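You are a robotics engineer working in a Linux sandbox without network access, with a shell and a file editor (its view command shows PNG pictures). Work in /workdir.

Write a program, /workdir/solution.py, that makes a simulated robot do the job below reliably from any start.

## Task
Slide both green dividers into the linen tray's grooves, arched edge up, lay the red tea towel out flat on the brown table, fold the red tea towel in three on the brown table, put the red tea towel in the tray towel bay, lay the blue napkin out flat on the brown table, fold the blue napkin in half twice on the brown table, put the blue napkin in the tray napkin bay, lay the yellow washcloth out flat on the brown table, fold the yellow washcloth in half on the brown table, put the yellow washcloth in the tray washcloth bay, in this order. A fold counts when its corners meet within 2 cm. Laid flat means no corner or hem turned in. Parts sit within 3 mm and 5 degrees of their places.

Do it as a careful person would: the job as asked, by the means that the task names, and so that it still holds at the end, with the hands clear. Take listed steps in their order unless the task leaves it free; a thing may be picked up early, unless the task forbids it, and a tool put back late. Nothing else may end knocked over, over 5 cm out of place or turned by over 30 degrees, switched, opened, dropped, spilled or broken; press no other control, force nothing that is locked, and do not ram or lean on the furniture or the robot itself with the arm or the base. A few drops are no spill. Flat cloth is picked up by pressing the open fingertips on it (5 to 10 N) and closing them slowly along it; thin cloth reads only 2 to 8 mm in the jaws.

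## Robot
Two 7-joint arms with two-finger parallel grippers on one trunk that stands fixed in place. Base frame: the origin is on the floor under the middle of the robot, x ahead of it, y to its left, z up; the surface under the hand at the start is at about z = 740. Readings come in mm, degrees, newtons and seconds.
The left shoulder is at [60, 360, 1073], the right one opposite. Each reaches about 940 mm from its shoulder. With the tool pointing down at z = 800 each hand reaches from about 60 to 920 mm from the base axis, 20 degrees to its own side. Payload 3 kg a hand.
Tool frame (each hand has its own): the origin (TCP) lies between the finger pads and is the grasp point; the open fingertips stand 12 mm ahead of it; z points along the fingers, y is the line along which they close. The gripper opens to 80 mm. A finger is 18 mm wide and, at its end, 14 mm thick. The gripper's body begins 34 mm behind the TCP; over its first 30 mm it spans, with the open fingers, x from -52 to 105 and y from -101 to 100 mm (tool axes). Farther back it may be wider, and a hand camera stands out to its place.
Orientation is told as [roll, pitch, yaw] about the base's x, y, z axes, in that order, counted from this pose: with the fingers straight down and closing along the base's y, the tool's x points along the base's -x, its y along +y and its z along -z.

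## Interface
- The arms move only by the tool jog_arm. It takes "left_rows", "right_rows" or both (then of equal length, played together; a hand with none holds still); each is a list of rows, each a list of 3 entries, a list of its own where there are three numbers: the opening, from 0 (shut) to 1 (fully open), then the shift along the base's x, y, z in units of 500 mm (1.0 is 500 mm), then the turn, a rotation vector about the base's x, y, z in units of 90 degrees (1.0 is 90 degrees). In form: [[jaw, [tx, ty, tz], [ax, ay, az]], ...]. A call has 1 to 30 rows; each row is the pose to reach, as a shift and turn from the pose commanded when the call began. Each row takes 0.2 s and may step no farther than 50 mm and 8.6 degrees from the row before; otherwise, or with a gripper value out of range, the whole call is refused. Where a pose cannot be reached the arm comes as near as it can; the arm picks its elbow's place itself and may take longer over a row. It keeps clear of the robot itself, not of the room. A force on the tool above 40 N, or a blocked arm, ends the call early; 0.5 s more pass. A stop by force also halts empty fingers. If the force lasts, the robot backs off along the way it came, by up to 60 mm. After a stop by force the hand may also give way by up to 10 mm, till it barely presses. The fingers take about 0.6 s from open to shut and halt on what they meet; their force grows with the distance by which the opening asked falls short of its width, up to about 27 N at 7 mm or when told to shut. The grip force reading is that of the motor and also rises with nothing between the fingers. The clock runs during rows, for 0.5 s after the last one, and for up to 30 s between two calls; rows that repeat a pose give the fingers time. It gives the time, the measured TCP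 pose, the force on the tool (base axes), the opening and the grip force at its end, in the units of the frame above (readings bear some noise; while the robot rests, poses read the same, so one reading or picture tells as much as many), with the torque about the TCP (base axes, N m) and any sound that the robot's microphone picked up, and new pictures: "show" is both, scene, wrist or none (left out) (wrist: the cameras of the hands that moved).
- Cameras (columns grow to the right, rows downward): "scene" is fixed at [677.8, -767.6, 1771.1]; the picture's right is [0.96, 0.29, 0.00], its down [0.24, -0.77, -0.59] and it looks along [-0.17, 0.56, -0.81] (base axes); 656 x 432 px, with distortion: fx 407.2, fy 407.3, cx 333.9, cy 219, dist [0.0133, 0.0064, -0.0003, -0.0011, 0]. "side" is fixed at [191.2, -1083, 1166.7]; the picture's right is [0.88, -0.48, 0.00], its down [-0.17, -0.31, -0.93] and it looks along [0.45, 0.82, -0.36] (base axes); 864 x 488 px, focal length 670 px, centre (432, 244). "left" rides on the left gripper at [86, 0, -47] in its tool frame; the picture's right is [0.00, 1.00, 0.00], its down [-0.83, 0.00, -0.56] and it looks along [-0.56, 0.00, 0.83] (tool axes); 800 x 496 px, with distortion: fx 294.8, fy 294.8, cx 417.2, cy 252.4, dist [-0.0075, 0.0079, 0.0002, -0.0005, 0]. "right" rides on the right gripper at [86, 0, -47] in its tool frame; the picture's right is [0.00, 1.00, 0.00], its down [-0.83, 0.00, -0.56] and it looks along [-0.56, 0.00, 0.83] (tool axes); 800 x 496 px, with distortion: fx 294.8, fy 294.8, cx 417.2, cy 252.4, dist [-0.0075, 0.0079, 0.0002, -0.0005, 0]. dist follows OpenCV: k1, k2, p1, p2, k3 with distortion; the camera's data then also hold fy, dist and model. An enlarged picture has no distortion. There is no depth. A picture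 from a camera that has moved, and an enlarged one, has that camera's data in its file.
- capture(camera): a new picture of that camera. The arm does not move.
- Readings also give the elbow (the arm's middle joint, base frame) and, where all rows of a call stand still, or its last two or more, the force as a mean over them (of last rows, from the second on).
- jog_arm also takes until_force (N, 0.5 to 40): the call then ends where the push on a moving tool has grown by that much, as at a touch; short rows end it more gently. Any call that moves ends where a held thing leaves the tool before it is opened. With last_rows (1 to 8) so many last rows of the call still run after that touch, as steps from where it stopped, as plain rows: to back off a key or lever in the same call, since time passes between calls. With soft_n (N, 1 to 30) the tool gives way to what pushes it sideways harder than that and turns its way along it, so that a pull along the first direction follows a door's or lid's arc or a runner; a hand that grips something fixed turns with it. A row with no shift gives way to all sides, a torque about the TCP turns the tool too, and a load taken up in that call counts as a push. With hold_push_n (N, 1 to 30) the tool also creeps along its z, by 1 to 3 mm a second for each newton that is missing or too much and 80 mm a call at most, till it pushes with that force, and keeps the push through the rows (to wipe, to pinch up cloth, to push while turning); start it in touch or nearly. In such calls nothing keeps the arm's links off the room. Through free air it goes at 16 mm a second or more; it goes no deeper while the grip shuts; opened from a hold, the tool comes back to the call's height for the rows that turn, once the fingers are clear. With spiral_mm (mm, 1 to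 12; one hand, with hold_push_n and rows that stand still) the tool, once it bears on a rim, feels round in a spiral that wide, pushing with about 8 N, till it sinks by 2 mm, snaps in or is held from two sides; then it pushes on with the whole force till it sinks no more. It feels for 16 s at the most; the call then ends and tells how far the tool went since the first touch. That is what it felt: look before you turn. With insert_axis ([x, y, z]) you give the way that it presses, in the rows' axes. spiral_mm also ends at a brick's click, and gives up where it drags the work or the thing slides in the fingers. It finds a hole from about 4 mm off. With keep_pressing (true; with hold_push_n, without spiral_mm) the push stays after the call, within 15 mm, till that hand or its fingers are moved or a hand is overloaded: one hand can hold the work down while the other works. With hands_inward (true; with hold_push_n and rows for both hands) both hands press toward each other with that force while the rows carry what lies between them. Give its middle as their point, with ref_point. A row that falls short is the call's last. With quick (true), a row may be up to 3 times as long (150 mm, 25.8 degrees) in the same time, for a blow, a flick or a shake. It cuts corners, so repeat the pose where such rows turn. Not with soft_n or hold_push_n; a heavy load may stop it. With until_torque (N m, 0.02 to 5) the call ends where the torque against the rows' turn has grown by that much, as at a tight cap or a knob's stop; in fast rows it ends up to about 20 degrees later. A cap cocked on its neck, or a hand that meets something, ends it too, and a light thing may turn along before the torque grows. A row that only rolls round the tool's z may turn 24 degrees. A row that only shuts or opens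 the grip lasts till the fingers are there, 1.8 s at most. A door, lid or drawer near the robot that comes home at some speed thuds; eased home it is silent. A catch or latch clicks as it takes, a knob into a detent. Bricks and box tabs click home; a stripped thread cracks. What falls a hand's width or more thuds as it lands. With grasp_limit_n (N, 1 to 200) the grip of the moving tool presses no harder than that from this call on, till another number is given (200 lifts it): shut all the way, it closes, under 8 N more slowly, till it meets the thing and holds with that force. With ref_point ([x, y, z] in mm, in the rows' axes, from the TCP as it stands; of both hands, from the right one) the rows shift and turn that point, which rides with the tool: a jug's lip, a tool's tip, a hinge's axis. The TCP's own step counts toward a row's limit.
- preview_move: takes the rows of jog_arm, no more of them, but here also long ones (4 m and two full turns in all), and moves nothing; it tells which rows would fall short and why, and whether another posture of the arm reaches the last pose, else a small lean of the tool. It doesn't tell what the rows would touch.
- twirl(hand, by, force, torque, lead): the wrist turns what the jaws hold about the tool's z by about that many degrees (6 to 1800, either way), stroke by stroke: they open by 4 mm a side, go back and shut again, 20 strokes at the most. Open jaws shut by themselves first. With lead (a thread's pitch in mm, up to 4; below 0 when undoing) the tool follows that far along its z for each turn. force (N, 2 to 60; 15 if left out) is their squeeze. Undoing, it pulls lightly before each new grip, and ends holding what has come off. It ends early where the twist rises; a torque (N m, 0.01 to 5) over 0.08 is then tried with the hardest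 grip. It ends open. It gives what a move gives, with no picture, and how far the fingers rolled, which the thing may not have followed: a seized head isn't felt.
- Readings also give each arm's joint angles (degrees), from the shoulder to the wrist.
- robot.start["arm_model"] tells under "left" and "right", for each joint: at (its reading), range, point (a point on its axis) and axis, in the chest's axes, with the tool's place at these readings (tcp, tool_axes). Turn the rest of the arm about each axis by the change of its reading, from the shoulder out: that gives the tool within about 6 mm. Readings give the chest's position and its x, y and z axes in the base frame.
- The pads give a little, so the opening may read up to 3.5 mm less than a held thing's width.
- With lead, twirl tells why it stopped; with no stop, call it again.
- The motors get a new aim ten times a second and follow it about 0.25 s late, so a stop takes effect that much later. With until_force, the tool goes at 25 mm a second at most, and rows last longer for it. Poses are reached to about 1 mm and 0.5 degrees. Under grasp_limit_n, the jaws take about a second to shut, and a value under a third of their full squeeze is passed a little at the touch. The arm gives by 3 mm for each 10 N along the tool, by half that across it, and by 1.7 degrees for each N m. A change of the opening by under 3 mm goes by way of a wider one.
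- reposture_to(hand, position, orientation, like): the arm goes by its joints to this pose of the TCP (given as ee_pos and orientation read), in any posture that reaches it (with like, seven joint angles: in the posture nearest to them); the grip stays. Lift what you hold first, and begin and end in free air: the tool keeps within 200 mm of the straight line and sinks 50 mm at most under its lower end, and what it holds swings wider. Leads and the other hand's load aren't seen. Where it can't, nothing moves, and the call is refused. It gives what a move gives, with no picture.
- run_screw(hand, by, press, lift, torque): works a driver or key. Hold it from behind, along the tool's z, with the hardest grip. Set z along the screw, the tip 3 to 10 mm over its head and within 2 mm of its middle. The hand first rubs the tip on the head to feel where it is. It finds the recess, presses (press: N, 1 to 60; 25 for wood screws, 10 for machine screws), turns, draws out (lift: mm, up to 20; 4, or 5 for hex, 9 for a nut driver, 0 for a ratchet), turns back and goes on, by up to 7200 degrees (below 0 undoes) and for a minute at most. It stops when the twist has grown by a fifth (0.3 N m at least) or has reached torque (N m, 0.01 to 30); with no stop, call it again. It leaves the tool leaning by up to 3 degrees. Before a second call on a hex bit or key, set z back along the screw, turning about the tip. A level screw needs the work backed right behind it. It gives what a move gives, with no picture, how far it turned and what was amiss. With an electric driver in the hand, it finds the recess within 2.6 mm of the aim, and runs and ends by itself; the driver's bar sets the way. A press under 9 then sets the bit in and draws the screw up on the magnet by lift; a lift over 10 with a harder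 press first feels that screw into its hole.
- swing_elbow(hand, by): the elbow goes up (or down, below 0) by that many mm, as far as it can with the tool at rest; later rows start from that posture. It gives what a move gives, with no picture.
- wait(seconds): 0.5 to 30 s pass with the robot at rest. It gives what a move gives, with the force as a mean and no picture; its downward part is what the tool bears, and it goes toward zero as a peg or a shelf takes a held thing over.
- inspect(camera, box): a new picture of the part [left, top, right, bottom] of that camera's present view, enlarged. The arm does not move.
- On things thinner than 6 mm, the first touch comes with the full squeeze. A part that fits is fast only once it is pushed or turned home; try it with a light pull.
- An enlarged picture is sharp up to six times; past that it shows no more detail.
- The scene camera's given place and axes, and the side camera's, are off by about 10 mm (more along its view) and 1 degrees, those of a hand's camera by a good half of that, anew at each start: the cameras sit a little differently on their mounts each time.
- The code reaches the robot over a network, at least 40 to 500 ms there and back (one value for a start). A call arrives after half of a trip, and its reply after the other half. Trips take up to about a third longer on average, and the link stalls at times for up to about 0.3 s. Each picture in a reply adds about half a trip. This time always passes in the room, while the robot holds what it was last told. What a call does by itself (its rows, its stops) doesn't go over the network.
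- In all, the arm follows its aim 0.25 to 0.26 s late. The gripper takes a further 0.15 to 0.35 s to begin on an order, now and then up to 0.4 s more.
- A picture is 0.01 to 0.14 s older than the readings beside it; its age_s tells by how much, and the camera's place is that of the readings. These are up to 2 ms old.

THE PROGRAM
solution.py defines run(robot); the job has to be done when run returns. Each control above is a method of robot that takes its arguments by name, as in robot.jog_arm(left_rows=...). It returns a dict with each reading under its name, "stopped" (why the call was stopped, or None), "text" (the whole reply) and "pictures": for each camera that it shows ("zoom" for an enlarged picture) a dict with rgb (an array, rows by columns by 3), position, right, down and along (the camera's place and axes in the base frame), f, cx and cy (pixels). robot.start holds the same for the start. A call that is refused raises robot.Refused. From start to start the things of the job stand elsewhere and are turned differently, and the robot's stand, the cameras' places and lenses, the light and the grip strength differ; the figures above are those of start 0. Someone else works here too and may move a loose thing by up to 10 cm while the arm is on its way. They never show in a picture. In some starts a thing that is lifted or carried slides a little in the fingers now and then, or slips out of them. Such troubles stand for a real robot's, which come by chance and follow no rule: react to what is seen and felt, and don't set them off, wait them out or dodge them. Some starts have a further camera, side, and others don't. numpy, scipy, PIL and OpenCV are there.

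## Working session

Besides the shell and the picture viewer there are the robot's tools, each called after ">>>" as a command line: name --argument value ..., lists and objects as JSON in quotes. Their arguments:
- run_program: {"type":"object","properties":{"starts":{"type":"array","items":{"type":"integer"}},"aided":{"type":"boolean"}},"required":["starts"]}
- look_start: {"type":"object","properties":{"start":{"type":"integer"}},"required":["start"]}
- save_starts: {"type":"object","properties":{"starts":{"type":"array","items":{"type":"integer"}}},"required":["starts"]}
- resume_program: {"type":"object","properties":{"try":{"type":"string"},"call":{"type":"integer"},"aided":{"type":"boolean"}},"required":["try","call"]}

Start 0 reads:
t: 0.0
left_ee_pos: [572.9, 226.5, 1086.1]
left_orientation: [0.0, 0.0, 0.0]
left_contact_force: [-0.2, 0.3, -0.4]
left_ft_torque: [0.01, 0.02, 0.03]
left_gripper_width: 79.8
left_finger_force: 0.1
left_joint angles: [7.3, -3.6, 7.2, 120.5, 0.5, 63.1, 14.3]
left_elbow: [117.7, 341.7, 1395.8]
right_ee_pos: [525.0, -180.5, 1034.3]
right_orientation: [0.0, 0.0, 0.0]
right_contact_force: [0.6, 0.0, -0.9]
right_ft_torque: [0.01, 0.0, 0.03]
right_gripper_width: 80.0
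right_finger_force: 0.1
right_joint angles: [15.6, -6.0, 5.4, 131.2, 0.7, 54.7, 20.5]
right_elbow: [103.9, -339.4, 1395.9]
chest position: [-0.1, 0.1, 1072.9]
chest axes: [[1.0, 0.0004, 0.0], [-0.0004, 1.0, 0.0], [0.0, 0.0, 1.0]]
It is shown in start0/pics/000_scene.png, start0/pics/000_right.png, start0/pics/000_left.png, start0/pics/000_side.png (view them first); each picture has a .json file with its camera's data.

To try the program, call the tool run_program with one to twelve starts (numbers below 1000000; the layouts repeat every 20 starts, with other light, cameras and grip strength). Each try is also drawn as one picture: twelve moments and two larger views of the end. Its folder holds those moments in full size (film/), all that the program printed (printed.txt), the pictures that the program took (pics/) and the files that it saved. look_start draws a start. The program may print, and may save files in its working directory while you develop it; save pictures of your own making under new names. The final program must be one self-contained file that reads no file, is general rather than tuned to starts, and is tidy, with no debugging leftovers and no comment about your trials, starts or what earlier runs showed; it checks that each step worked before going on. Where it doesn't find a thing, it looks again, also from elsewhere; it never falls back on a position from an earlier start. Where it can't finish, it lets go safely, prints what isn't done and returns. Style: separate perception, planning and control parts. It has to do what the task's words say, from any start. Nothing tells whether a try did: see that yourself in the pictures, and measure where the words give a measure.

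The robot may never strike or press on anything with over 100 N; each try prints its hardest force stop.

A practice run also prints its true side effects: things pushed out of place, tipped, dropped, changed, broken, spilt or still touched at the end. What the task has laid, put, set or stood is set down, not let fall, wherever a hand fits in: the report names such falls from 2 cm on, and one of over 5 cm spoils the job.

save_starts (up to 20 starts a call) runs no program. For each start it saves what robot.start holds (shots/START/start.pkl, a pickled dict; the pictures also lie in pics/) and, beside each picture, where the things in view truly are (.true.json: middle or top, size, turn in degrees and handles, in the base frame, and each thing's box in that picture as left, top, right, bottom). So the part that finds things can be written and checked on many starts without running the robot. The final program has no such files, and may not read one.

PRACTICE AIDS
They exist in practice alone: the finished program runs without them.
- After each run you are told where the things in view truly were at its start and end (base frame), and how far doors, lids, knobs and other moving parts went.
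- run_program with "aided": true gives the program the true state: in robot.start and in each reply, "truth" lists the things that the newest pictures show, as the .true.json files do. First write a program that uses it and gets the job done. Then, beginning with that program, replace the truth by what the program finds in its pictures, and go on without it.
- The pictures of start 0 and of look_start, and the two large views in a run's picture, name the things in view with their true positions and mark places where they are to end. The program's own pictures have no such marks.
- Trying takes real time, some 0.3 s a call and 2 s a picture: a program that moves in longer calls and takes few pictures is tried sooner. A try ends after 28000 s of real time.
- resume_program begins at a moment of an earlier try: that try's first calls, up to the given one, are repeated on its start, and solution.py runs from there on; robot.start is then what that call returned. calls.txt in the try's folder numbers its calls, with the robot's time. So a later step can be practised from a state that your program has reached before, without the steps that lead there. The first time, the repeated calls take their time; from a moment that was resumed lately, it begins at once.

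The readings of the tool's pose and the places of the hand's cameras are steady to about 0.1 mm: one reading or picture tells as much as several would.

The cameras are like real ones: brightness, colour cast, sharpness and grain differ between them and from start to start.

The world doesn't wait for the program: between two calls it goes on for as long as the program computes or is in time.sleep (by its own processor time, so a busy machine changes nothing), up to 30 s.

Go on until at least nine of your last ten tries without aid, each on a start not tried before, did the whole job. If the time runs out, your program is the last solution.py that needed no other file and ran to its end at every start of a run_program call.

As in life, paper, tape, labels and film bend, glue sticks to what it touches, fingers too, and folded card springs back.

```bash
cd /workdir; ls -laR . | head -50; cat start0/pics/*.json; nproc; free -g; python3 -c "import numpy, scipy, cv2, PIL; print(numpy.__version__, scipy.__version__, cv2.__version__, PIL.__version__)"; python3 --version; pip list 2>/dev/null
```

```text
.:
total 16
drwxr-xr-x  4 agent agent 4096 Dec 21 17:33 .
drwxr-xr-x 22 root  root  4096 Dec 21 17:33 ..
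drwxr-xr-x  2 agent agent 4096 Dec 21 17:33 pics
drwxr-xr-x  3 agent agent 4096 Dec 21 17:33 start0

./pics:
total 8
drwxr-xr-x 2 agent agent 4096 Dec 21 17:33 .
drwxr-xr-x 4 agent agent 4096 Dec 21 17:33 ..

./start0:
total 12
drwxr-xr-x 3 agent agent 4096 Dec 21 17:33 .
drwxr-xr-x 4 agent agent 4096 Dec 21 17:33 ..
drwxr-xr-x 2 agent agent 4096 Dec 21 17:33 pics

./start0/pics:
total 1916
drwxr-xr-x 2 agent agent   4096 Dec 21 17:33 .
drwxr-xr-x 3 agent agent   4096 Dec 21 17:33 ..
-rw-r--r-- 1 agent agent    267 Jan  1  1970 000_left.json
-rw-r--r-- 1 agent agent 444491 Jan  1  1970 000_left.png
-rw-r--r-- 1 agent agent    270 Jan  1  1970 000_right.json
-rw-r--r-- 1 agent agent 488899 Jan  1  1970 000_right.png
-rw-r--r-- 1 agent agent    274 Jan  1  1970 000_scene.json
-rw-r--r-- 1 agent agent 410488 Jan  1  1970 000_scene.png
-rw-r--r-- 1 agent agent    197 Jan  1  1970 000_side.json
-rw-r--r-- 1 agent agent 583672 Jan  1  1970 000_side.png
{"position": [487.3, 225.9, 1133.8], "right": [-0.0007, 1.0, 0.001], "down": [0.827, -0.0, 0.5621], "along": [0.5621, 0.0013, -0.827], "f": 294.8, "cx": 417.2, "cy": 252.4, "fy": 294.8, "dist": [-0.0075, 0.0079, 0.0002, -0.0005, 0], "model": "radial", "age_s": 0.035}{"position": [439.5, -179.8, 1081.4], "right": [-0.001, 1.0, 0.0011], "down": [0.827, 0.0001, 0.5621], "along": [0.5621, 0.0015, -0.827], "f": 294.8, "cx": 417.2, "cy": 252.4, "fy": 294.8, "dist": [-0.0075, 0.0079, 0.0002, -0.0005, 0], "model": "radial", "age_s": 0.025}{"position": [677.8, -767.6, 1771.1], "right": [0.9566, 0.2915, 0.0], "down": [0.2359, -0.774, -0.5877], "along": [-0.1713, 0.5621, -0.8091], "f": 407.2, "cx": 333.9, "cy": 219.0, "fy": 407.3, "dist": [0.0133, 0.0064, -0.0003, -0.0011, 0], "model": "radial", "age_s": 0.105}{"position": [191.2, -1083.0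, 1166.7], "right": [0.8784, -0.4779, 0.0], "down": [-0.1711, -0.3145, -0.9337], "along": [0.4462, 0.8202, -0.358], "f": 670.4, "cx": 432.0, "cy": 244.0, "age_s": 0.048}2
               total        used        free      shared  buff/cache   available
Mem:               3           0           3           0           0           3
Swap:              0           0           0
2.3.5 1.16.1 4.12.0 12.3.0
Python 3.13.15
```

View /workdir/start0/pics/000_scene.png

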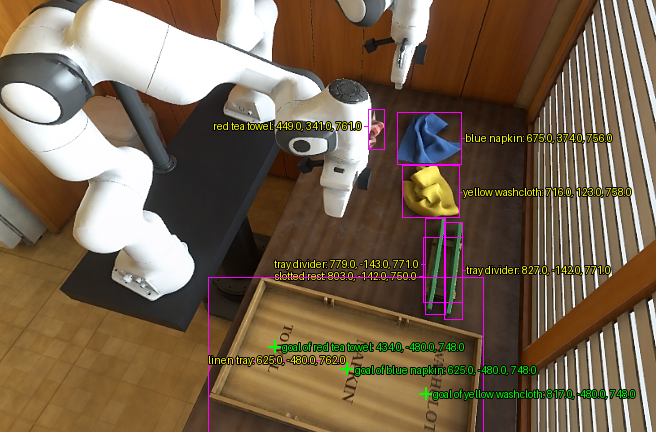

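View /workdir/start0/pics/000_right.png

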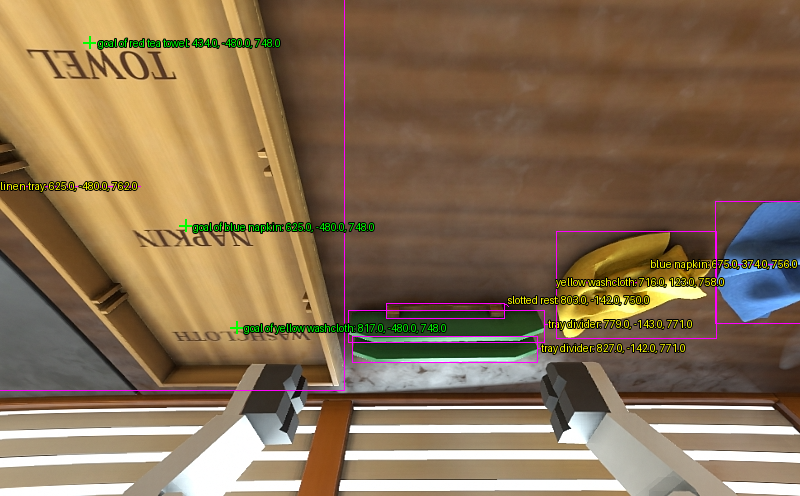

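View /workdir/start0/pics/000_left.png

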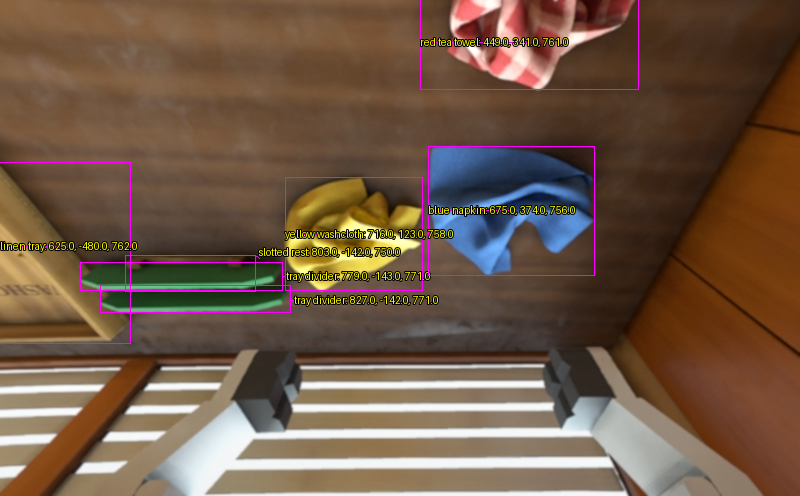

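View /workdir/start0/pics/000_side.png

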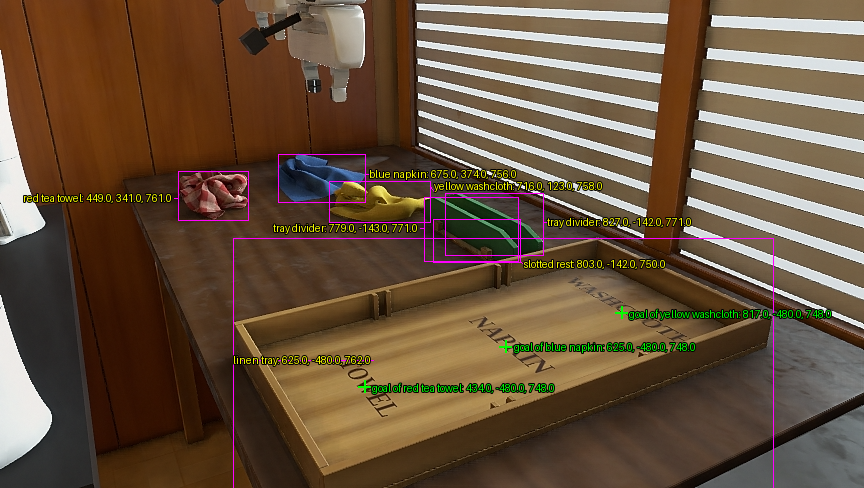

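>>> save_starts --starts '[0,1,2,3,4,5,6,7,8,9,10,11,12,13,14,15,16,17,18,19]'

```text
shots/0: start.pkl, pics/000_scene.true.json, pics/000_right.true.json, pics/000_left.true.json, pics/000_side.true.json
shots/1: start.pkl, pics/000_scene.true.json, pics/000_right.true.json, pics/000_left.true.json, pics/000_side.true.json
shots/2: start.pkl, pics/000_scene.true.json, pics/000_right.true.json, pics/000_left.true.json, pics/000_side.true.json
shots/3: start.pkl, pics/000_scene.true.json, pics/000_right.true.json, pics/000_left.true.json, pics/000_side.true.json
shots/4: start.pkl, pics/000_scene.true.json, pics/000_right.true.json, pics/000_left.true.json, pics/000_side.true.json
shots/5: start.pkl, pics/000_scene.true.json, pics/000_right.true.json, pics/000_left.true.json, pics/000_side.true.json
shots/6: start.pkl, pics/000_scene.true.json, pics/000_right.true.json, pics/000_left.true.json, pics/000_side.true.json
shots/7: start.pkl, pics/000_scene.true.json, pics/000_right.true.json, pics/000_left.true.json, pics/000_side.true.json
shots/8: start.pkl, pics/000_scene.true.json, pics/000_right.true.json, pics/000_left.true.json, pics/000_side.true.json
shots/9: start.pkl, pics/000_scene.true.json, pics/000_right.true.json, pics/000_left.true.json, pics/000_side.true.json
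shots/10: start.pkl, pics/000_scene.true.json, pics/000_right.true.json, pics/000_left.true.json, pics/000_side.true.json
shots/11: start.pkl, pics/000_scene.true.json, pics/000_right.true.json, pics/000_left.true.json, pics/000_side.true.json
shots/12: start.pkl, pics/000_scene.true.json, pics/000_right.true.json, pics/000_left.true.json, pics/000_side.true.json
shots/13: start.pkl, pics/000_scene.true.json, pics/000_right.true.json, pics/000_left.true.json, pics/000_side.true.json
shots/14: start.pkl, pics/000_scene.true.json, pics/000_right.true.json, pics/000_left.true.json, pics/000_side.true.json
shots/15: start.pkl, pics/000_scene.true.json, pics/000_right.true.json, pics/000_left.true.json, pics/000_side.true.json
shots/16: start.pkl, pics/000_scene.true.json, pics/000_right.true.json, pics/000_left.true.json, pics/000_side.true.json
shots/17: start.pkl, pics/000_scene.true.json, pics/000_right.true.json, pics/000_left.true.json, pics/000_side.true.json
shots/18: start.pkl, pics/000_scene.true.json, pics/000_right.true.json, pics/000_left.true.json, pics/000_side.true.json
shots/19: start.pkl, pics/000_scene.true.json, pics/000_right.true.json, pics/000_left.true.json, pics/000_side.true.json
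```

```bash
cd /workdir; ls -R shots/0; cat shots/0/pics/000_scene.true.json; echo; python3 -c "
import pickle
s=pickle.load(open('shots/0/start.pkl','rb'))
for k,v in s.items():
    if k=='pictures':
        for c,p in v.items(): print(c,{a:(b if a!='rgb' else b.shape) for a,b in p.items()})
    else: print(repr(k),v)
"
```

```text
shots/0:
pics
start.pkl

shots/0/pics:
000_left.json
000_left.png
000_left.true.json
000_right.json
000_right.png
000_right.true.json
000_scene.json
000_scene.png
000_scene.true.json
000_side.json
000_side.png
000_side.true.json
{"time_s": 0.0, "things": [{"name": "tray divider", "centre": [779.0, -143.0, 771.0], "size": [10.0, 292.0, 52.0], "yaw": 1.0, "tilt": 0, "foot_top_z": [745.0, 797.0], "box": [425, 218, 445, 314]}, {"name": "tray divider", "centre": [827.0, -142.0, 771.0], "size": [10.0, 292.0, 52.0], "yaw": 1.0, "tilt": 0, "foot_top_z": [745.0, 797.0], "box": [444, 222, 462, 319]}, {"name": "red tea towel", "centre": [449.0, 341.0, 761.0], "corners": [[400.0, 239.0, 753.0], [491.0, 260.0, 741.0], [467.0, 422.0, 741.0], [400.0, 454.0, 747.0]], "top_z": 804.0, "box": [368, 109, 384, 149]}, {"name": "brown table", "top": [655.0, -60.0, 740.0], "size": [1370.0, 700.0], "yaw": 90.0}, {"name": "tray towel bay", "top": [434.0, -480.0, 748.0], "size": [290.0, 175.0], "yaw": 90.0}, {"name": "blue napkin", "centre": [675.0, 374.0, 756.0], "corners": [[594.0, 247.0, 741.0], [720.0, 255.0, 745.0], [741.0, 446.0, 750.0], [629.0, 450.0, 770.0]], "top_z": 791.0, "box": [397, 112, 461, 164]}, {"name": "tray napkin bay", "top": [625.0, -480.0, 748.0], "size": [290.0, 184.0], "yaw": 90.0}, {"name": "yellow washcloth", "centre": [716.0, 123.0, 758.0], "corners": [[634.0, 149.0, 743.0], [679.0, 44.0, 743.0], [822.0, 59.0, 756.0], [725.0, 230.0, 763.0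]], "top_z": 796.0, "box": [402, 165, 459, 217]}, {"name": "tray washcloth bay", "top": [817.0, -480.0, 748.0], "size": [290.0, 175.0], "yaw": 90.0}, {"name": "slotted rest", "centre": [803.0, -142.0, 750.0], "size": [180.0, 80.0, 20.0], "yaw": -89.0, "tilt": 0, "foot_top_z": [740.0, 760.0], "box": [423, 237, 462, 302]}, {"name": "linen tray", "centre": [625.0, -480.0, 762.0], "size": [580.0, 314.0, 45.0], "yaw": 0.0, "tilt": 0, "foot_top_z": [740.0, 785.0], "box": [208, 277, 483, 442]}]}
'stopped' None
'text' t: 0.0
left_ee_pos: [572.9, 226.5, 1086.1]
left_orientation: [0.0, 0.0, 0.0]
left_contact_force: [-0.2, 0.3, -0.4]
left_ft_torque: [0.01, 0.02, 0.03]
left_gripper_width: 79.8
left_finger_force: 0.1
left_joint angles: [7.3, -3.6, 7.2, 120.5, 0.5, 63.1, 14.3]
left_elbow: [117.7, 341.7, 1395.8]
right_ee_pos: [525.0, -180.5, 1034.3]
right_orientation: [0.0, 0.0, 0.0]
right_contact_force: [0.6, 0.0, -0.9]
right_ft_torque: [0.01, 0.0, 0.03]
right_gripper_width: 80.0
right_finger_force: 0.1
right_joint angles: [15.6, -6.0, 5.4, 131.2, 0.7, 54.7, 20.5]
right_elbow: [103.9, -339.4, 1395.9]
chest position: [-0.1, 0.1, 1072.9]
chest axes: [[1.0, 0.0004, 0.0], [-0.0004, 1.0, 0.0], [0.0, 0.0, 1.0]]
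't' 0.0
'left_ee_pos' [572.9, 226.5, 1086.1]
'left_orientation' [0.0, 0.0, 0.0]
'left_contact_force' [-0.2, 0.3, -0.4]
'left_ft_torque' [0.01, 0.02, 0.03]
'left_gripper_width' 79.8
'left_finger_force' 0.1
'left_joint angles' [7.3, -3.6, 7.2, 120.5, 0.5, 63.1, 14.3]
'left_elbow' [117.7, 341.7, 1395.8]
'right_ee_pos' [525.0, -180.5, 1034.3]
'right_orientation' [0.0, 0.0, 0.0]
'right_contact_force' [0.6, 0.0, -0.9]
'right_ft_torque' [0.01, 0.0, 0.03]
'right_gripper_width' 80.0
'right_finger_force' 0.1
'right_joint angles' [15.6, -6.0, 5.4, 131.2, 0.7, 54.7, 20.5]
'right_elbow' [103.9, -339.4, 1395.9]
'chest position' [-0.1, 0.1, 1072.9]
'chest axes' [[1.0, 0.0004, 0.0], [-0.0004, 1.0, 0.0], [0.0, 0.0, 1.0]]
scene {'position': array([ 677.8, -767.6, 1771.1]), 'right': array([0.9566, 0.2915, 0.    ]), 'down': array([ 0.2359, -0.774 , -0.5877]), 'along': array([-0.1713,  0.5621, -0.8091]), 'f': 407.2, 'cx': 333.9, 'cy': 219.0, 'fy': 407.3, 'dist': array([ 0.0133,  0.0064, -0.0003, -0.0011,  0.    ]), 'model': 'radial', 'age_s': 0.105, 'rgb': (432, 656, 3)}
right {'position': array([ 439.5, -179.8, 1081.4]), 'right': array([-0.001 ,  1.    ,  0.0011]), 'down': array([8.270e-01, 1.000e-04, 5.621e-01]), 'along': array([ 0.5621,  0.0015, -0.827 ]), 'f': 294.8, 'cx': 417.2, 'cy': 252.4, 'fy': 294.8, 'dist': array([-0.0075,  0.0079,  0.0002, -0.0005,  0.    ]), 'model': 'radial', 'age_s': 0.025, 'rgb': (496, 800, 3)}
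left {'position': array([ 487.3,  225.9, 1133.8]), 'right': array([-7.e-04,  1.e+00,  1.e-03]), 'down': array([ 0.827 , -0.    ,  0.5621]), 'along': array([ 0.5621,  0.0013, -0.827 ]), 'f': 294.8, 'cx': 417.2, 'cy': 252.4, 'fy': 294.8, 'dist': array([-0.0075,  0.0079,  0.0002, -0.0005,  0.    ]), 'model': 'radial', 'age_s': 0.035, 'rgb': (496, 800, 3)}
side {'position': array([  191.2, -1083. ,  1166.7]), 'right': array([ 0.8784, -0.4779,  0.    ]), 'down': array([-0.1711, -0.3145, -0.9337]), 'along': array([ 0.4462,  0.8202, -0.358 ]), 'f': 670.4, 'cx': 432.0, 'cy': 244.0, 'age_s': 0.048, 'rgb': (488, 864, 3)}
'arm_model' {'left': {'at': [7.27, -3.64, 7.22, 120.55, 0.51, 63.07, 14.26], 'range': [[-164.0, 164.0], [-99.0, 99.0], [-164.0, 164.0], [6.0, 174.0], [-164.0, 164.0], [-33.0, 179.0], [-209.0, 119.0]], 'point': [[60.0, 360.0, 0.0], [60.0, 360.0, 0.0], [40.1, 362.5, 315.4], [119.8, 341.9, 320.6], [487.7, 247.8, 220.2], [487.7, 247.8, 220.2], [573.0, 226.1, 113.2]], 'axis': [[0.0, 0.0, -1.0], [0.1265, 0.992, 0.0], [0.063, -0.008, -0.998], [0.2499, 0.9682, 0.008], [-0.8641, 0.2193, 0.453], [0.246, 0.9693, 0.0], [0.0, 0.0, 1.0]], 'slides': [False, False, False, False, False, False, False], 'tcp': [573.0, 226.1, 13.2], 'tool_axes': [[-1.0, -0.0004, 0.0], [-0.0004, 1.0, 0.0], [0.0, 0.0, -1.0]]}, 'right': {'at': [15.58, -5.97, 5.4, 131.23, 0.69, 54.72, 20.53], 'range': [[-164.0, 164.0], [-99.0, 99.0], [-164.0, 164.0], [6.0, 174.0], [-164.0, 164.0], [-33.0, 179.0], [-209.0, 119.0]], 'point': [[60.0, -360.0, 0.0], [60.0, -360.0, 0.0], [28.3, -368.8, 314.3], [104.9, -339.4, 322.8], [442.7, -211.7, 168.4], [442.7, -211.7, 168.4], [525.1, -180.8, 61.4]], 'axis': [[0.0, 0.0, 1.0], [-0.2686, 0.9633, 0.0], [-0.1002, -0.0279, 0.9946], [-0.3576, 0.9338, -0.0098], [0.7643, 0.2866, -0.5776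], [-0.3511, 0.9363, 0.0], [0.0, 0.0, -1.0]], 'slides': [False, False, False, False, False, False, False], 'tcp': [525.1, -180.8, -38.6], 'tool_axes': [[-1.0, -0.0004, 0.0], [-0.0004, 1.0, 0.0], [0.0, 0.0, -1.0]]}}
```

```bash
cd /workdir; mkdir -p dev v; cat > dev/summ.py <<'E'
import pickle,json,glob,numpy as np
for i in range(20):
    s=pickle.load(open(f'shots/{i}/start.pkl','rb'))
    th={}
    for f in glob.glob(f'shots/{i}/pics/*.true.json'):
        for t in json.load(open(f))['things']:
            k=(t['name'],tuple(t.get('centre',t.get('top'))))
            th[k]=t
    print('=====',i,s['left_ee_pos'],s['right_ee_pos'],s['chest position'], s['pictures']['scene']['position'],s['pictures']['scene']['rgb'].shape,s['pictures']['left']['rgb'].shape,s['pictures']['left']['f'],list(s['pictures']))
    for k,t in sorted(th.items()):
        print('  ',t['name'],t.get('centre',t.get('top')),t.get('size',''),t.get('yaw',''),t.get('foot_top_z',t.get('top_z','')))
E
python3 dev/summ.py
```

```text
===== 0 [572.9, 226.5, 1086.1] [525.0, -180.5, 1034.3] [-0.1, 0.1, 1072.9] [ 677.8 -767.6 1771.1] (432, 656, 3) (496, 800, 3) 294.8 ['scene', 'right', 'left', 'side']
   blue napkin [675.0, 374.0, 756.0]   791.0
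   brown table [655.0, -60.0, 740.0] [1370.0, 700.0] 90.0 
   linen tray [625.0, -480.0, 762.0] [580.0, 314.0, 45.0] 0.0 [740.0, 785.0]
   red tea towel [449.0, 341.0, 761.0]   804.0
   slotted rest [803.0, -142.0, 750.0] [180.0, 80.0, 20.0] -89.0 [740.0, 760.0]
   tray divider [779.0, -143.0, 771.0] [10.0, 292.0, 52.0] 1.0 [745.0, 797.0]
   tray divider [827.0, -142.0, 771.0] [10.0, 292.0, 52.0] 1.0 [745.0, 797.0]
   tray napkin bay [625.0, -480.0, 748.0] [290.0, 184.0] 90.0 
   tray towel bay [434.0, -480.0, 748.0] [290.0, 175.0] 90.0 
   tray washcloth bay [817.0, -480.0, 748.0] [290.0, 175.0] 90.0 
   yellow washcloth [716.0, 123.0, 758.0]   796.0
===== 1 [501.6, 265.5, 999.4] [477.7, -215.9, 1037.2] [0.1, -0.1, 1073.0] [ 868.6 -709.  1770.4] (432, 656, 3) (496, 800, 3) 294.8 ['scene', 'right', 'left', 'side']
   blue napkin [675.0, 374.0, 756.0]   791.0
   brown table [655.0, -60.0, 740.0] [1370.0, 700.0] 90.0 
   linen tray [625.0, -480.0, 762.0] [580.0, 314.0, 45.0] 0.0 [740.0, 785.0]
   red tea towel [449.0, 341.0, 761.0]   804.0
   slotted rest [675.0, -151.0, 750.0] [180.0, 80.0, 20.0] -81.0 [740.0, 760.0]
   tray divider [652.0, -155.0, 771.0] [10.0, 292.0, 52.0] 9.0 [745.0, 797.0]
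   tray divider [699.0, -147.0, 771.0] [10.0, 292.0, 52.0] 9.0 [745.0, 797.0]
   tray napkin bay [625.0, -480.0, 748.0] [290.0, 184.0] 90.0 
   tray towel bay [434.0, -480.0, 748.0] [290.0, 175.0] 90.0 
   tray washcloth bay [817.0, -480.0, 748.0] [290.0, 175.0] 90.0 
   yellow washcloth [716.0, 123.0, 758.0]   796.0
===== 2 [505.7, 194.1, 1090.2] [469.8, -249.0, 1016.0] [-0.1, -0.0, 1073.0] [ 800.9 -788.8 1727.4] (432, 656, 3) (496, 800, 3) 294.8 ['scene', 'right', 'left', 'side']
   blue napkin [675.0, 374.0, 756.0]   791.0
   brown table [655.0, -60.0, 740.0] [1370.0, 700.0] 90.0 
   linen tray [625.0, -480.0, 762.0] [580.0, 314.0, 45.0] 0.0 [740.0, 785.0]
   red tea towel [449.0, 341.0, 761.0]   804.0
   slotted rest [704.0, -142.0, 750.0] [180.0, 80.0, 20.0] -66.0 [740.0, 760.0]
   tray divider [682.0, -152.0, 771.0] [10.0, 292.0, 52.0] 24.0 [745.0, 797.0]
   tray divider [726.0, -133.0, 771.0] [10.0, 292.0, 52.0] 24.0 [745.0, 797.0]
   tray napkin bay [625.0, -480.0, 748.0] [290.0, 184.0] 90.0 
   tray towel bay [434.0, -480.0, 748.0] [290.0, 175.0] 90.0 
   tray washcloth bay [817.0, -480.0, 748.0] [290.0, 175.0] 90.0 
   yellow washcloth [716.0, 123.0, 758.0]   796.0
===== 3 [504.6, 240.5, 1004.5] [536.3, -213.2, 1058.5] [0.0, -0.1, 1072.9] [ 903.6 -841.2 1637.7] (432, 656, 3) (496, 800, 3) 294.8 ['scene', 'right', 'left', 'side']
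   blue napkin [675.0, 374.0, 756.0]   791.0
   brown table [655.0, -60.0, 740.0] [1370.0, 700.0] 90.0 
   linen tray [625.0, -480.0, 762.0] [580.0, 314.0, 45.0] 0.0 [740.0, 785.0]
   red tea towel [449.0, 340.0, 761.0]   804.0
   slotted rest [668.0, -118.0, 750.0] [180.0, 80.0, 20.0] -90.0 [740.0, 760.0]
   tray divider [644.0, -118.0, 771.0] [10.0, 292.0, 52.0] 0.0 [745.0, 797.0]
   tray divider [692.0, -118.0, 771.0] [10.0, 292.0, 52.0] 0.0 [745.0, 797.0]
   tray napkin bay [625.0, -480.0, 748.0] [290.0, 184.0] 90.0 
   tray towel bay [434.0, -480.0, 748.0] [290.0, 175.0] 90.0 
   tray washcloth bay [817.0, -480.0, 748.0] [290.0, 175.0] 90.0 
   yellow washcloth [716.0, 122.0, 758.0]   796.0
===== 4 [466.0, 252.9, 1063.1] [521.8, -205.5, 1020.9] [0.1, 0.1, 1072.9] [ 818.4 -945.2 1447.6] (432, 656, 3) (496, 800, 3) 294.8 ['scene', 'right', 'left', 'side']
   blue napkin [625.0, 424.0, 756.0]   791.0
   brown table [605.0, -10.0, 740.0] [1370.0, 700.0] 90.0 
   linen tray [575.0, -430.0, 762.0] [580.0, 314.0, 45.0] 0.0 [740.0, 785.0]
   red tea towel [399.0, 390.0, 761.0]   804.0
   slotted rest [752.0, -75.0, 750.0] [180.0, 80.0, 20.0] -91.0 [740.0, 760.0]
   tray divider [728.0, -74.0, 771.0] [10.0, 292.0, 52.0] -1.0 [745.0, 797.0]
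   tray divider [776.0, -75.0, 771.0] [10.0, 292.0, 52.0] -1.0 [745.0, 797.0]
   tray napkin bay [575.0, -430.0, 748.0] [290.0, 184.0] 90.0 
   tray towel bay [384.0, -430.0, 748.0] [290.0, 175.0] 90.0 
   tray washcloth bay [767.0, -430.0, 748.0] [290.0, 175.0] 90.0 
   yellow washcloth [666.0, 172.0, 758.0]   796.0
===== 5 [552.7, 223.9, 1053.7] [549.7, -296.9, 1061.5] [-0.1, -0.1, 1073.0] [ 685.4 -890.2 1653.2] (432, 656, 3) (496, 800, 3) 294.8 ['scene', 'right', 'left', 'side']
   blue napkin [675.0, 374.0, 756.0]   791.0
   brown table [655.0, -60.0, 740.0] [1370.0, 700.0] 90.0 
   linen tray [625.0, -480.0, 762.0] [580.0, 314.0, 45.0] 0.0 [740.0, 785.0]
   red tea towel [449.0, 340.0, 761.0]   804.0
   slotted rest [810.0, -130.0, 750.0] [180.0, 80.0, 20.0] -88.0 [740.0, 760.0]
   tray divider [786.0, -131.0, 771.0] [10.0, 292.0, 52.0] 2.0 [745.0, 797.0]
   tray divider [834.0, -129.0, 771.0] [10.0, 292.0, 52.0] 2.0 [745.0, 797.0]
   tray napkin bay [625.0, -480.0, 748.0] [290.0, 184.0] 90.0 
   tray towel bay [434.0, -480.0, 748.0] [290.0, 175.0] 90.0 
   tray washcloth bay [817.0, -480.0, 748.0] [290.0, 175.0] 90.0 
   yellow washcloth [716.0, 122.0, 758.0]   796.0
===== 6 [504.7, 194.5, 1075.0] [629.2, -229.7, 1087.9] [0.0, -0.2, 1073.0] [ 724.  -852.2 1686.2] (432, 656, 3) (496, 800, 3) 294.8 ['scene', 'right', 'left', 'side']
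   blue napkin [675.0, 374.0, 756.0]   791.0
   brown table [655.0, -60.0, 740.0] [1370.0, 700.0] 90.0 
   linen tray [625.0, -480.0, 762.0] [580.0, 314.0, 45.0] 0.0 [740.0, 785.0]
   red tea towel [449.0, 341.0, 761.0]   804.0
   slotted rest [798.0, -136.0, 750.0] [180.0, 80.0, 20.0] -74.0 [740.0, 760.0]
   tray divider [775.0, -142.0, 771.0] [10.0, 292.0, 52.0] 16.0 [745.0, 797.0]
   tray divider [821.0, -129.0, 771.0] [10.0, 292.0, 52.0] 16.0 [745.0, 797.0]
   tray napkin bay [625.0, -480.0, 748.0] [290.0, 184.0] 90.0 
   tray towel bay [434.0, -480.0, 748.0] [290.0, 175.0] 90.0 
   tray washcloth bay [817.0, -480.0, 748.0] [290.0, 175.0] 90.0 
   yellow washcloth [716.0, 123.0, 758.0]   796.0
===== 7 [557.4, 235.1, 995.7] [614.9, -295.6, 1018.4] [0.2, 0.1, 1073.0] [  704.7 -1291.7  1701.2] (432, 656, 3) (496, 800, 3) 294.8 ['scene', 'right', 'left', 'side']
   blue napkin [675.0, 374.0, 756.0]   791.0
   brown table [655.0, -60.0, 740.0] [1370.0, 700.0] 90.0 
   linen tray [625.0, -480.0, 762.0] [580.0, 314.0, 45.0] 0.0 [740.0, 785.0]
   red tea towel [449.0, 341.0, 761.0]   804.0
   slotted rest [814.0, -135.0, 750.0] [180.0, 80.0, 20.0] -83.0 [740.0, 760.0]
   tray divider [790.0, -138.0, 771.0] [10.0, 292.0, 52.0] 7.0 [745.0, 797.0]
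   tray divider [838.0, -132.0, 771.0] [10.0, 292.0, 52.0] 7.0 [745.0, 797.0]
   tray napkin bay [625.0, -480.0, 748.0] [290.0, 184.0] 90.0 
   tray towel bay [434.0, -480.0, 748.0] [290.0, 175.0] 90.0 
   tray washcloth bay [817.0, -480.0, 748.0] [290.0, 175.0] 90.0 
   yellow washcloth [716.0, 123.0, 758.0]   796.0
===== 8 [577.9, 301.7, 1030.7] [563.8, -305.4, 1079.6] [0.0, -0.1, 1073.0] [ 871.3 -783.6 1708.2] (432, 656, 3) (496, 800, 3) 294.8 ['scene', 'right', 'left', 'side']
   blue napkin [675.0, 374.0, 756.0]   791.0
   brown table [655.0, -60.0, 740.0] [1370.0, 700.0] 90.0 
   linen tray [625.0, -480.0, 762.0] [580.0, 314.0, 45.0] 0.0 [740.0, 785.0]
   red tea towel [449.0, 340.0, 761.0]   804.0
   slotted rest [638.0, -152.0, 750.0] [180.0, 80.0, 20.0] -70.0 [740.0, 760.0]
   tray divider [615.0, -160.0, 771.0] [10.0, 292.0, 52.0] 20.0 [745.0, 797.0]
   tray divider [661.0, -144.0, 771.0] [10.0, 292.0, 52.0] 20.0 [745.0, 797.0]
   tray napkin bay [625.0, -480.0, 748.0] [290.0, 184.0] 90.0 
   tray towel bay [434.0, -480.0, 748.0] [290.0, 175.0] 90.0 
   tray washcloth bay [817.0, -480.0, 748.0] [290.0, 175.0] 90.0 
   yellow washcloth [716.0, 122.0, 758.0]   796.0
===== 9 [593.9, 218.2, 990.4] [498.0, -178.8, 1072.7] [-0.0, -0.0, 1073.1] [  662.9 -1042.1  1440.7] (432, 656, 3) (496, 800, 3) 294.8 ['scene', 'right', 'left', 'side']
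   blue napkin [675.0, 374.0, 756.0]   791.0
   brown table [655.0, -60.0, 740.0] [1370.0, 700.0] 90.0 
   red tea towel [449.0, 341.0, 761.0]   804.0
   slotted rest [722.0, -135.0, 750.0] [180.0, 80.0, 20.0] -110.0 [740.0, 760.0]
   tray divider [700.0, -126.0, 771.0] [10.0, 292.0, 52.0] -20.0 [745.0, 797.0]
   tray divider [745.0, -143.0, 771.0] [10.0, 292.0, 52.0] -20.0 [745.0, 797.0]
   tray napkin bay [625.0, -480.0, 748.0] [290.0, 184.0] 90.0 
   tray towel bay [434.0, -480.0, 748.0] [290.0, 175.0] 90.0 
   tray washcloth bay [817.0, -480.0, 748.0] [290.0, 175.0] 90.0 
   yellow washcloth [716.0, 123.0, 758.0]   796.0
===== 10 [482.7, 208.5, 1023.3] [511.1, -266.0, 1006.3] [-0.1, 0.0, 1073.1] [  823.5 -1011.2  2000.9] (432, 656, 3) (496, 800, 3) 294.8 ['scene', 'right', 'left', 'side']
   blue napkin [675.0, 374.0, 756.0]   791.0
   brown table [655.0, -60.0, 740.0] [1370.0, 700.0] 90.0 
   linen tray [625.0, -480.0, 762.0] [580.0, 314.0, 45.0] 0.0 [740.0, 785.0]
   red tea towel [449.0, 340.0, 761.0]   804.0
   slotted rest [789.0, -156.0, 750.0] [180.0, 80.0, 20.0] -99.0 [740.0, 760.0]
   tray divider [765.0, -152.0, 771.0] [10.0, 292.0, 52.0] -9.0 [745.0, 797.0]
   tray divider [812.0, -159.0, 771.0] [10.0, 292.0, 52.0] -9.0 [745.0, 797.0]
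   tray napkin bay [625.0, -480.0, 748.0] [290.0, 184.0] 90.0 
   tray towel bay [434.0, -480.0, 748.0] [290.0, 175.0] 90.0 
   tray washcloth bay [817.0, -480.0, 748.0] [290.0, 175.0] 90.0 
   yellow washcloth [716.0, 122.0, 758.0]   796.0
===== 11 [541.5, 184.8, 994.0] [558.9, -202.8, 1010.5] [-0.2, 0.1, 1072.9] [ 821.2 -863.5 1647.3] (432, 656, 3) (496, 800, 3) 294.8 ['scene', 'right', 'left', 'side']
   blue napkin [675.0, 374.0, 756.0]   791.0
   brown table [655.0, -60.0, 740.0] [1370.0, 700.0] 90.0 
   linen tray [625.0, -480.0, 762.0] [580.0, 314.0, 45.0] 0.0 [740.0, 785.0]
   red tea towel [449.0, 341.0, 761.0]   804.0
   slotted rest [785.0, -136.0, 750.0] [180.0, 80.0, 20.0] -74.0 [740.0, 760.0]
   tray divider [762.0, -142.0, 771.0] [10.0, 292.0, 52.0] 16.0 [745.0, 797.0]
   tray divider [808.0, -129.0, 771.0] [10.0, 292.0, 52.0] 16.0 [745.0, 797.0]
   tray napkin bay [625.0, -480.0, 748.0] [290.0, 184.0] 90.0 
   tray towel bay [434.0, -480.0, 748.0] [290.0, 175.0] 90.0 
   tray washcloth bay [817.0, -480.0, 748.0] [290.0, 175.0] 90.0 
   yellow washcloth [716.0, 123.0, 758.0]   796.0
===== 12 [491.4, 221.6, 983.8] [603.0, -264.7, 993.5] [-0.1, -0.2, 1073.1] [ 836.   513.4 1818.5] (432, 656, 3) (496, 800, 3) 294.8 ['scene', 'right', 'left', 'side']
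   blue napkin [675.0, 374.0, 756.0]   791.0
   brown table [655.0, -60.0, 740.0] [1370.0, 700.0] 90.0 
   linen tray [625.0, -480.0, 762.0] [580.0, 314.0, 45.0] 0.0 [740.0, 785.0]
   red tea towel [449.0, 341.0, 761.0]   804.0
   slotted rest [674.0, -158.0, 750.0] [180.0, 80.0, 20.0] -91.0 [740.0, 760.0]
   tray divider [650.0, -158.0, 771.0] [10.0, 292.0, 52.0] -1.0 [745.0, 797.0]
   tray divider [698.0, -159.0, 771.0] [10.0, 292.0, 52.0] -1.0 [745.0, 797.0]
   tray napkin bay [625.0, -480.0, 748.0] [290.0, 184.0] 90.0 
   tray towel bay [434.0, -480.0, 748.0] [290.0, 175.0] 90.0 
   tray washcloth bay [817.0, -480.0, 748.0] [290.0, 175.0] 90.0 
   yellow washcloth [716.0, 123.0, 758.0]   796.0
===== 13 [591.3, 363.9, 1032.9] [613.6, -230.9, 1030.9] [0.2, -0.1, 1073.0] [ 200.7 -941.2 1447.9] (432, 656, 3) (496, 800, 3) 294.8 ['scene', 'right', 'left', 'side']
   blue napkin [625.0, 424.0, 756.0]   791.0
   brown table [605.0, -10.0, 740.0] [1370.0, 700.0] 90.0 
   linen tray [575.0, -430.0, 762.0] [580.0, 314.0, 45.0] 0.0 [740.0, 785.0]
   red tea towel [399.0, 391.0, 761.0]   804.0
   slotted rest [713.0, -85.0, 750.0] [180.0, 80.0, 20.0] -101.0 [740.0, 760.0]
   tray divider [690.0, -80.0, 771.0] [10.0, 292.0, 52.0] -11.0 [745.0, 797.0]
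   tray divider [737.0, -89.0, 771.0] [10.0, 292.0, 52.0] -11.0 [745.0, 797.0]
   tray napkin bay [575.0, -430.0, 748.0] [290.0, 184.0] 90.0 
   tray towel bay [384.0, -430.0, 748.0] [290.0, 175.0] 90.0 
   tray washcloth bay [767.0, -430.0, 748.0] [290.0, 175.0] 90.0 
   yellow washcloth [666.0, 173.0, 758.0]   796.0
===== 14 [608.9, 304.2, 1008.2] [657.7, -237.8, 1037.7] [-0.2, 0.0, 1073.0] [ 822.7 -623.6 1791.8] (432, 656, 3) (496, 800, 3) 294.8 ['scene', 'right', 'left', 'side']
   blue napkin [625.0, 424.0, 756.0]   791.0
   brown table [605.0, -10.0, 740.0] [1370.0, 700.0] 90.0 
   linen tray [575.0, -430.0, 762.0] [580.0, 314.0, 45.0] 0.0 [740.0, 785.0]
   red tea towel [399.0, 391.0, 761.0]   804.0
   slotted rest [738.0, -82.0, 750.0] [180.0, 80.0, 20.0] -77.0 [740.0, 760.0]
   tray divider [715.0, -87.0, 771.0] [10.0, 292.0, 52.0] 13.0 [745.0, 797.0]
   tray divider [761.0, -76.0, 771.0] [10.0, 292.0, 52.0] 13.0 [745.0, 797.0]
   tray napkin bay [575.0, -430.0, 748.0] [290.0, 184.0] 90.0 
   tray towel bay [384.0, -430.0, 748.0] [290.0, 175.0] 90.0 
   tray washcloth bay [767.0, -430.0, 748.0] [290.0, 175.0] 90.0 
   yellow washcloth [666.0, 173.0, 758.0]   796.0
===== 15 [607.5, 258.6, 1047.1] [625.0, -206.2, 984.8] [-0.2, -0.3, 1073.1] [ -18.9 -847.1 1449.6] (432, 656, 3) (496, 800, 3) 294.8 ['scene', 'right', 'left', 'side']
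   blue napkin [675.0, 374.0, 756.0]   791.0
   brown table [655.0, -60.0, 740.0] [1370.0, 700.0] 90.0 
   linen tray [625.0, -480.0, 762.0] [580.0, 314.0, 45.0] 0.0 [740.0, 785.0]
   red tea towel [449.0, 341.0, 761.0]   804.0
   slotted rest [743.0, -135.0, 750.0] [180.0, 80.0, 20.0] -96.0 [740.0, 760.0]
   tray divider [719.0, -132.0, 771.0] [10.0, 292.0, 52.0] -6.0 [745.0, 797.0]
   tray divider [767.0, -137.0, 771.0] [10.0, 292.0, 52.0] -6.0 [745.0, 797.0]
   tray napkin bay [625.0, -480.0, 748.0] [290.0, 184.0] 90.0 
   tray towel bay [434.0, -480.0, 748.0] [290.0, 175.0] 90.0 
   tray washcloth bay [817.0, -480.0, 748.0] [290.0, 175.0] 90.0 
   yellow washcloth [716.0, 123.0, 758.0]   796.0
===== 16 [616.6, 194.5, 1079.6] [513.9, -192.7, 1017.2] [-0.0, 0.0, 1072.9] [  730.8 -1021.8  2009.8] (432, 656, 3) (496, 800, 3) 294.8 ['scene', 'right', 'left', 'side']
   blue napkin [675.0, 374.0, 756.0]   791.0
   brown table [655.0, -60.0, 740.0] [1370.0, 700.0] 90.0 
   linen tray [625.0, -480.0, 762.0] [580.0, 314.0, 45.0] 0.0 [740.0, 785.0]
   red tea towel [449.0, 340.0, 761.0]   804.0
   slotted rest [736.0, -147.0, 750.0] [180.0, 80.0, 20.0] -63.0 [740.0, 760.0]
   tray divider [715.0, -157.0, 771.0] [10.0, 292.0, 52.0] 27.0 [745.0, 797.0]
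   tray divider [758.0, -136.0, 771.0] [10.0, 292.0, 52.0] 27.0 [745.0, 797.0]
   tray napkin bay [625.0, -480.0, 748.0] [290.0, 184.0] 90.0 
   tray towel bay [434.0, -480.0, 748.0] [290.0, 175.0] 90.0 
   tray washcloth bay [817.0, -480.0, 748.0] [290.0, 175.0] 90.0 
   yellow washcloth [716.0, 122.0, 758.0]   796.0
===== 17 [565.4, 255.8, 1074.1] [596.9, -324.4, 1013.4] [-0.0, 0.0, 1072.8] [ 616.6 -788.2 1759.9] (432, 656, 3) (496, 800, 3) 294.8 ['scene', 'right', 'left', 'side']
   blue napkin [675.0, 374.0, 756.0]   791.0
   brown table [655.0, -60.0, 740.0] [1370.0, 700.0] 90.0 
   linen tray [625.0, -480.0, 762.0] [580.0, 314.0, 45.0] 0.0 [740.0, 785.0]
   red tea towel [449.0, 341.0, 761.0]   804.0
   slotted rest [787.0, -154.0, 750.0] [180.0, 80.0, 20.0] -96.0 [740.0, 760.0]
   tray divider [763.0, -152.0, 771.0] [10.0, 292.0, 52.0] -6.0 [745.0, 797.0]
   tray divider [811.0, -157.0, 771.0] [10.0, 292.0, 52.0] -6.0 [745.0, 797.0]
   tray napkin bay [625.0, -480.0, 748.0] [290.0, 184.0] 90.0 
   tray towel bay [434.0, -480.0, 748.0] [290.0, 175.0] 90.0 
   tray washcloth bay [817.0, -480.0, 748.0] [290.0, 175.0] 90.0 
   yellow washcloth [716.0, 123.0, 758.0]   796.0
===== 18 [541.9, 176.9, 1006.1] [494.9, -273.4, 992.6] [0.1, 0.0, 1073.0] [ 761.2 -780.5 1744.9] (432, 656, 3) (496, 800, 3) 294.8 ['scene', 'right', 'left', 'side']
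   blue napkin [675.0, 374.0, 756.0]   791.0
   brown table [655.0, -60.0, 740.0] [1370.0, 700.0] 90.0 
   linen tray [625.0, -480.0, 762.0] [580.0, 314.0, 45.0] 0.0 [740.0, 785.0]
   red tea towel [449.0, 341.0, 761.0]   804.0
   slotted rest [705.0, -128.0, 750.0] [180.0, 80.0, 20.0] -116.0 [740.0, 760.0]
   tray divider [683.0, -117.0, 771.0] [10.0, 292.0, 52.0] -26.0 [745.0, 797.0]
   tray divider [726.0, -138.0, 771.0] [10.0, 292.0, 52.0] -26.0 [745.0, 797.0]
   tray napkin bay [625.0, -480.0, 748.0] [290.0, 184.0] 90.0 
   tray towel bay [434.0, -480.0, 748.0] [290.0, 175.0] 90.0 
   tray washcloth bay [817.0, -480.0, 748.0] [290.0, 175.0] 90.0 
   yellow washcloth [716.0, 123.0, 758.0]   796.0
===== 19 [590.2, 243.9, 1078.1] [501.2, -212.9, 1029.8] [-0.2, -0.0, 1073.2] [ 889.6 -766.8 1715.4] (432, 656, 3) (496, 800, 3) 294.8 ['scene', 'right', 'left', 'side']
   blue napkin [675.0, 374.0, 756.0]   791.0
   brown table [655.0, -60.0, 740.0] [1370.0, 700.0] 90.0 
   linen tray [625.0, -480.0, 762.0] [580.0, 314.0, 45.0] 0.0 [740.0, 785.0]
   red tea towel [449.0, 341.0, 761.0]   804.0
   slotted rest [736.0, -128.0, 750.0] [180.0, 80.0, 20.0] -116.0 [740.0, 760.0]
   tray divider [715.0, -118.0, 771.0] [10.0, 292.0, 52.0] -26.0 [745.0, 797.0]
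   tray divider [758.0, -139.0, 771.0] [10.0, 292.0, 52.0] -26.0 [745.0, 797.0]
   tray napkin bay [625.0, -480.0, 748.0] [290.0, 184.0] 90.0 
   tray towel bay [434.0, -480.0, 748.0] [290.0, 175.0] 90.0 
   tray washcloth bay [817.0, -480.0, 748.0] [290.0, 175.0] 90.0 
   yellow washcloth [716.0, 123.0, 758.0]   796.0
```

```bash
cd /workdir; cat > dev/mont.py <<'E'
import pickle,cv2,numpy as np
for cam in ['scene']:
  for part in range(2):
    ims=[]
    for i in range(part*10,part*10+10):
        s=pickle.load(open(f'shots/{i}/start.pkl','rb'))
        im=cv2.resize(s['pictures'][cam]['rgb'][:,:,::-1],(500,340),interpolation=cv2.INTER_AREA).copy()
        cv2.putText(im,str(i),(5,25),0,0.8,(0,255,255),2)
        ims.append(im)
    ims+= [ims[0]*0]*2
    cv2.imwrite(f'v/m_{cam}{part}.png',np.vstack([np.hstack(ims[j*4:j*4+4]) for j in range(3)]))
E
python3 dev/mont.py
```

```text
(no output)
```

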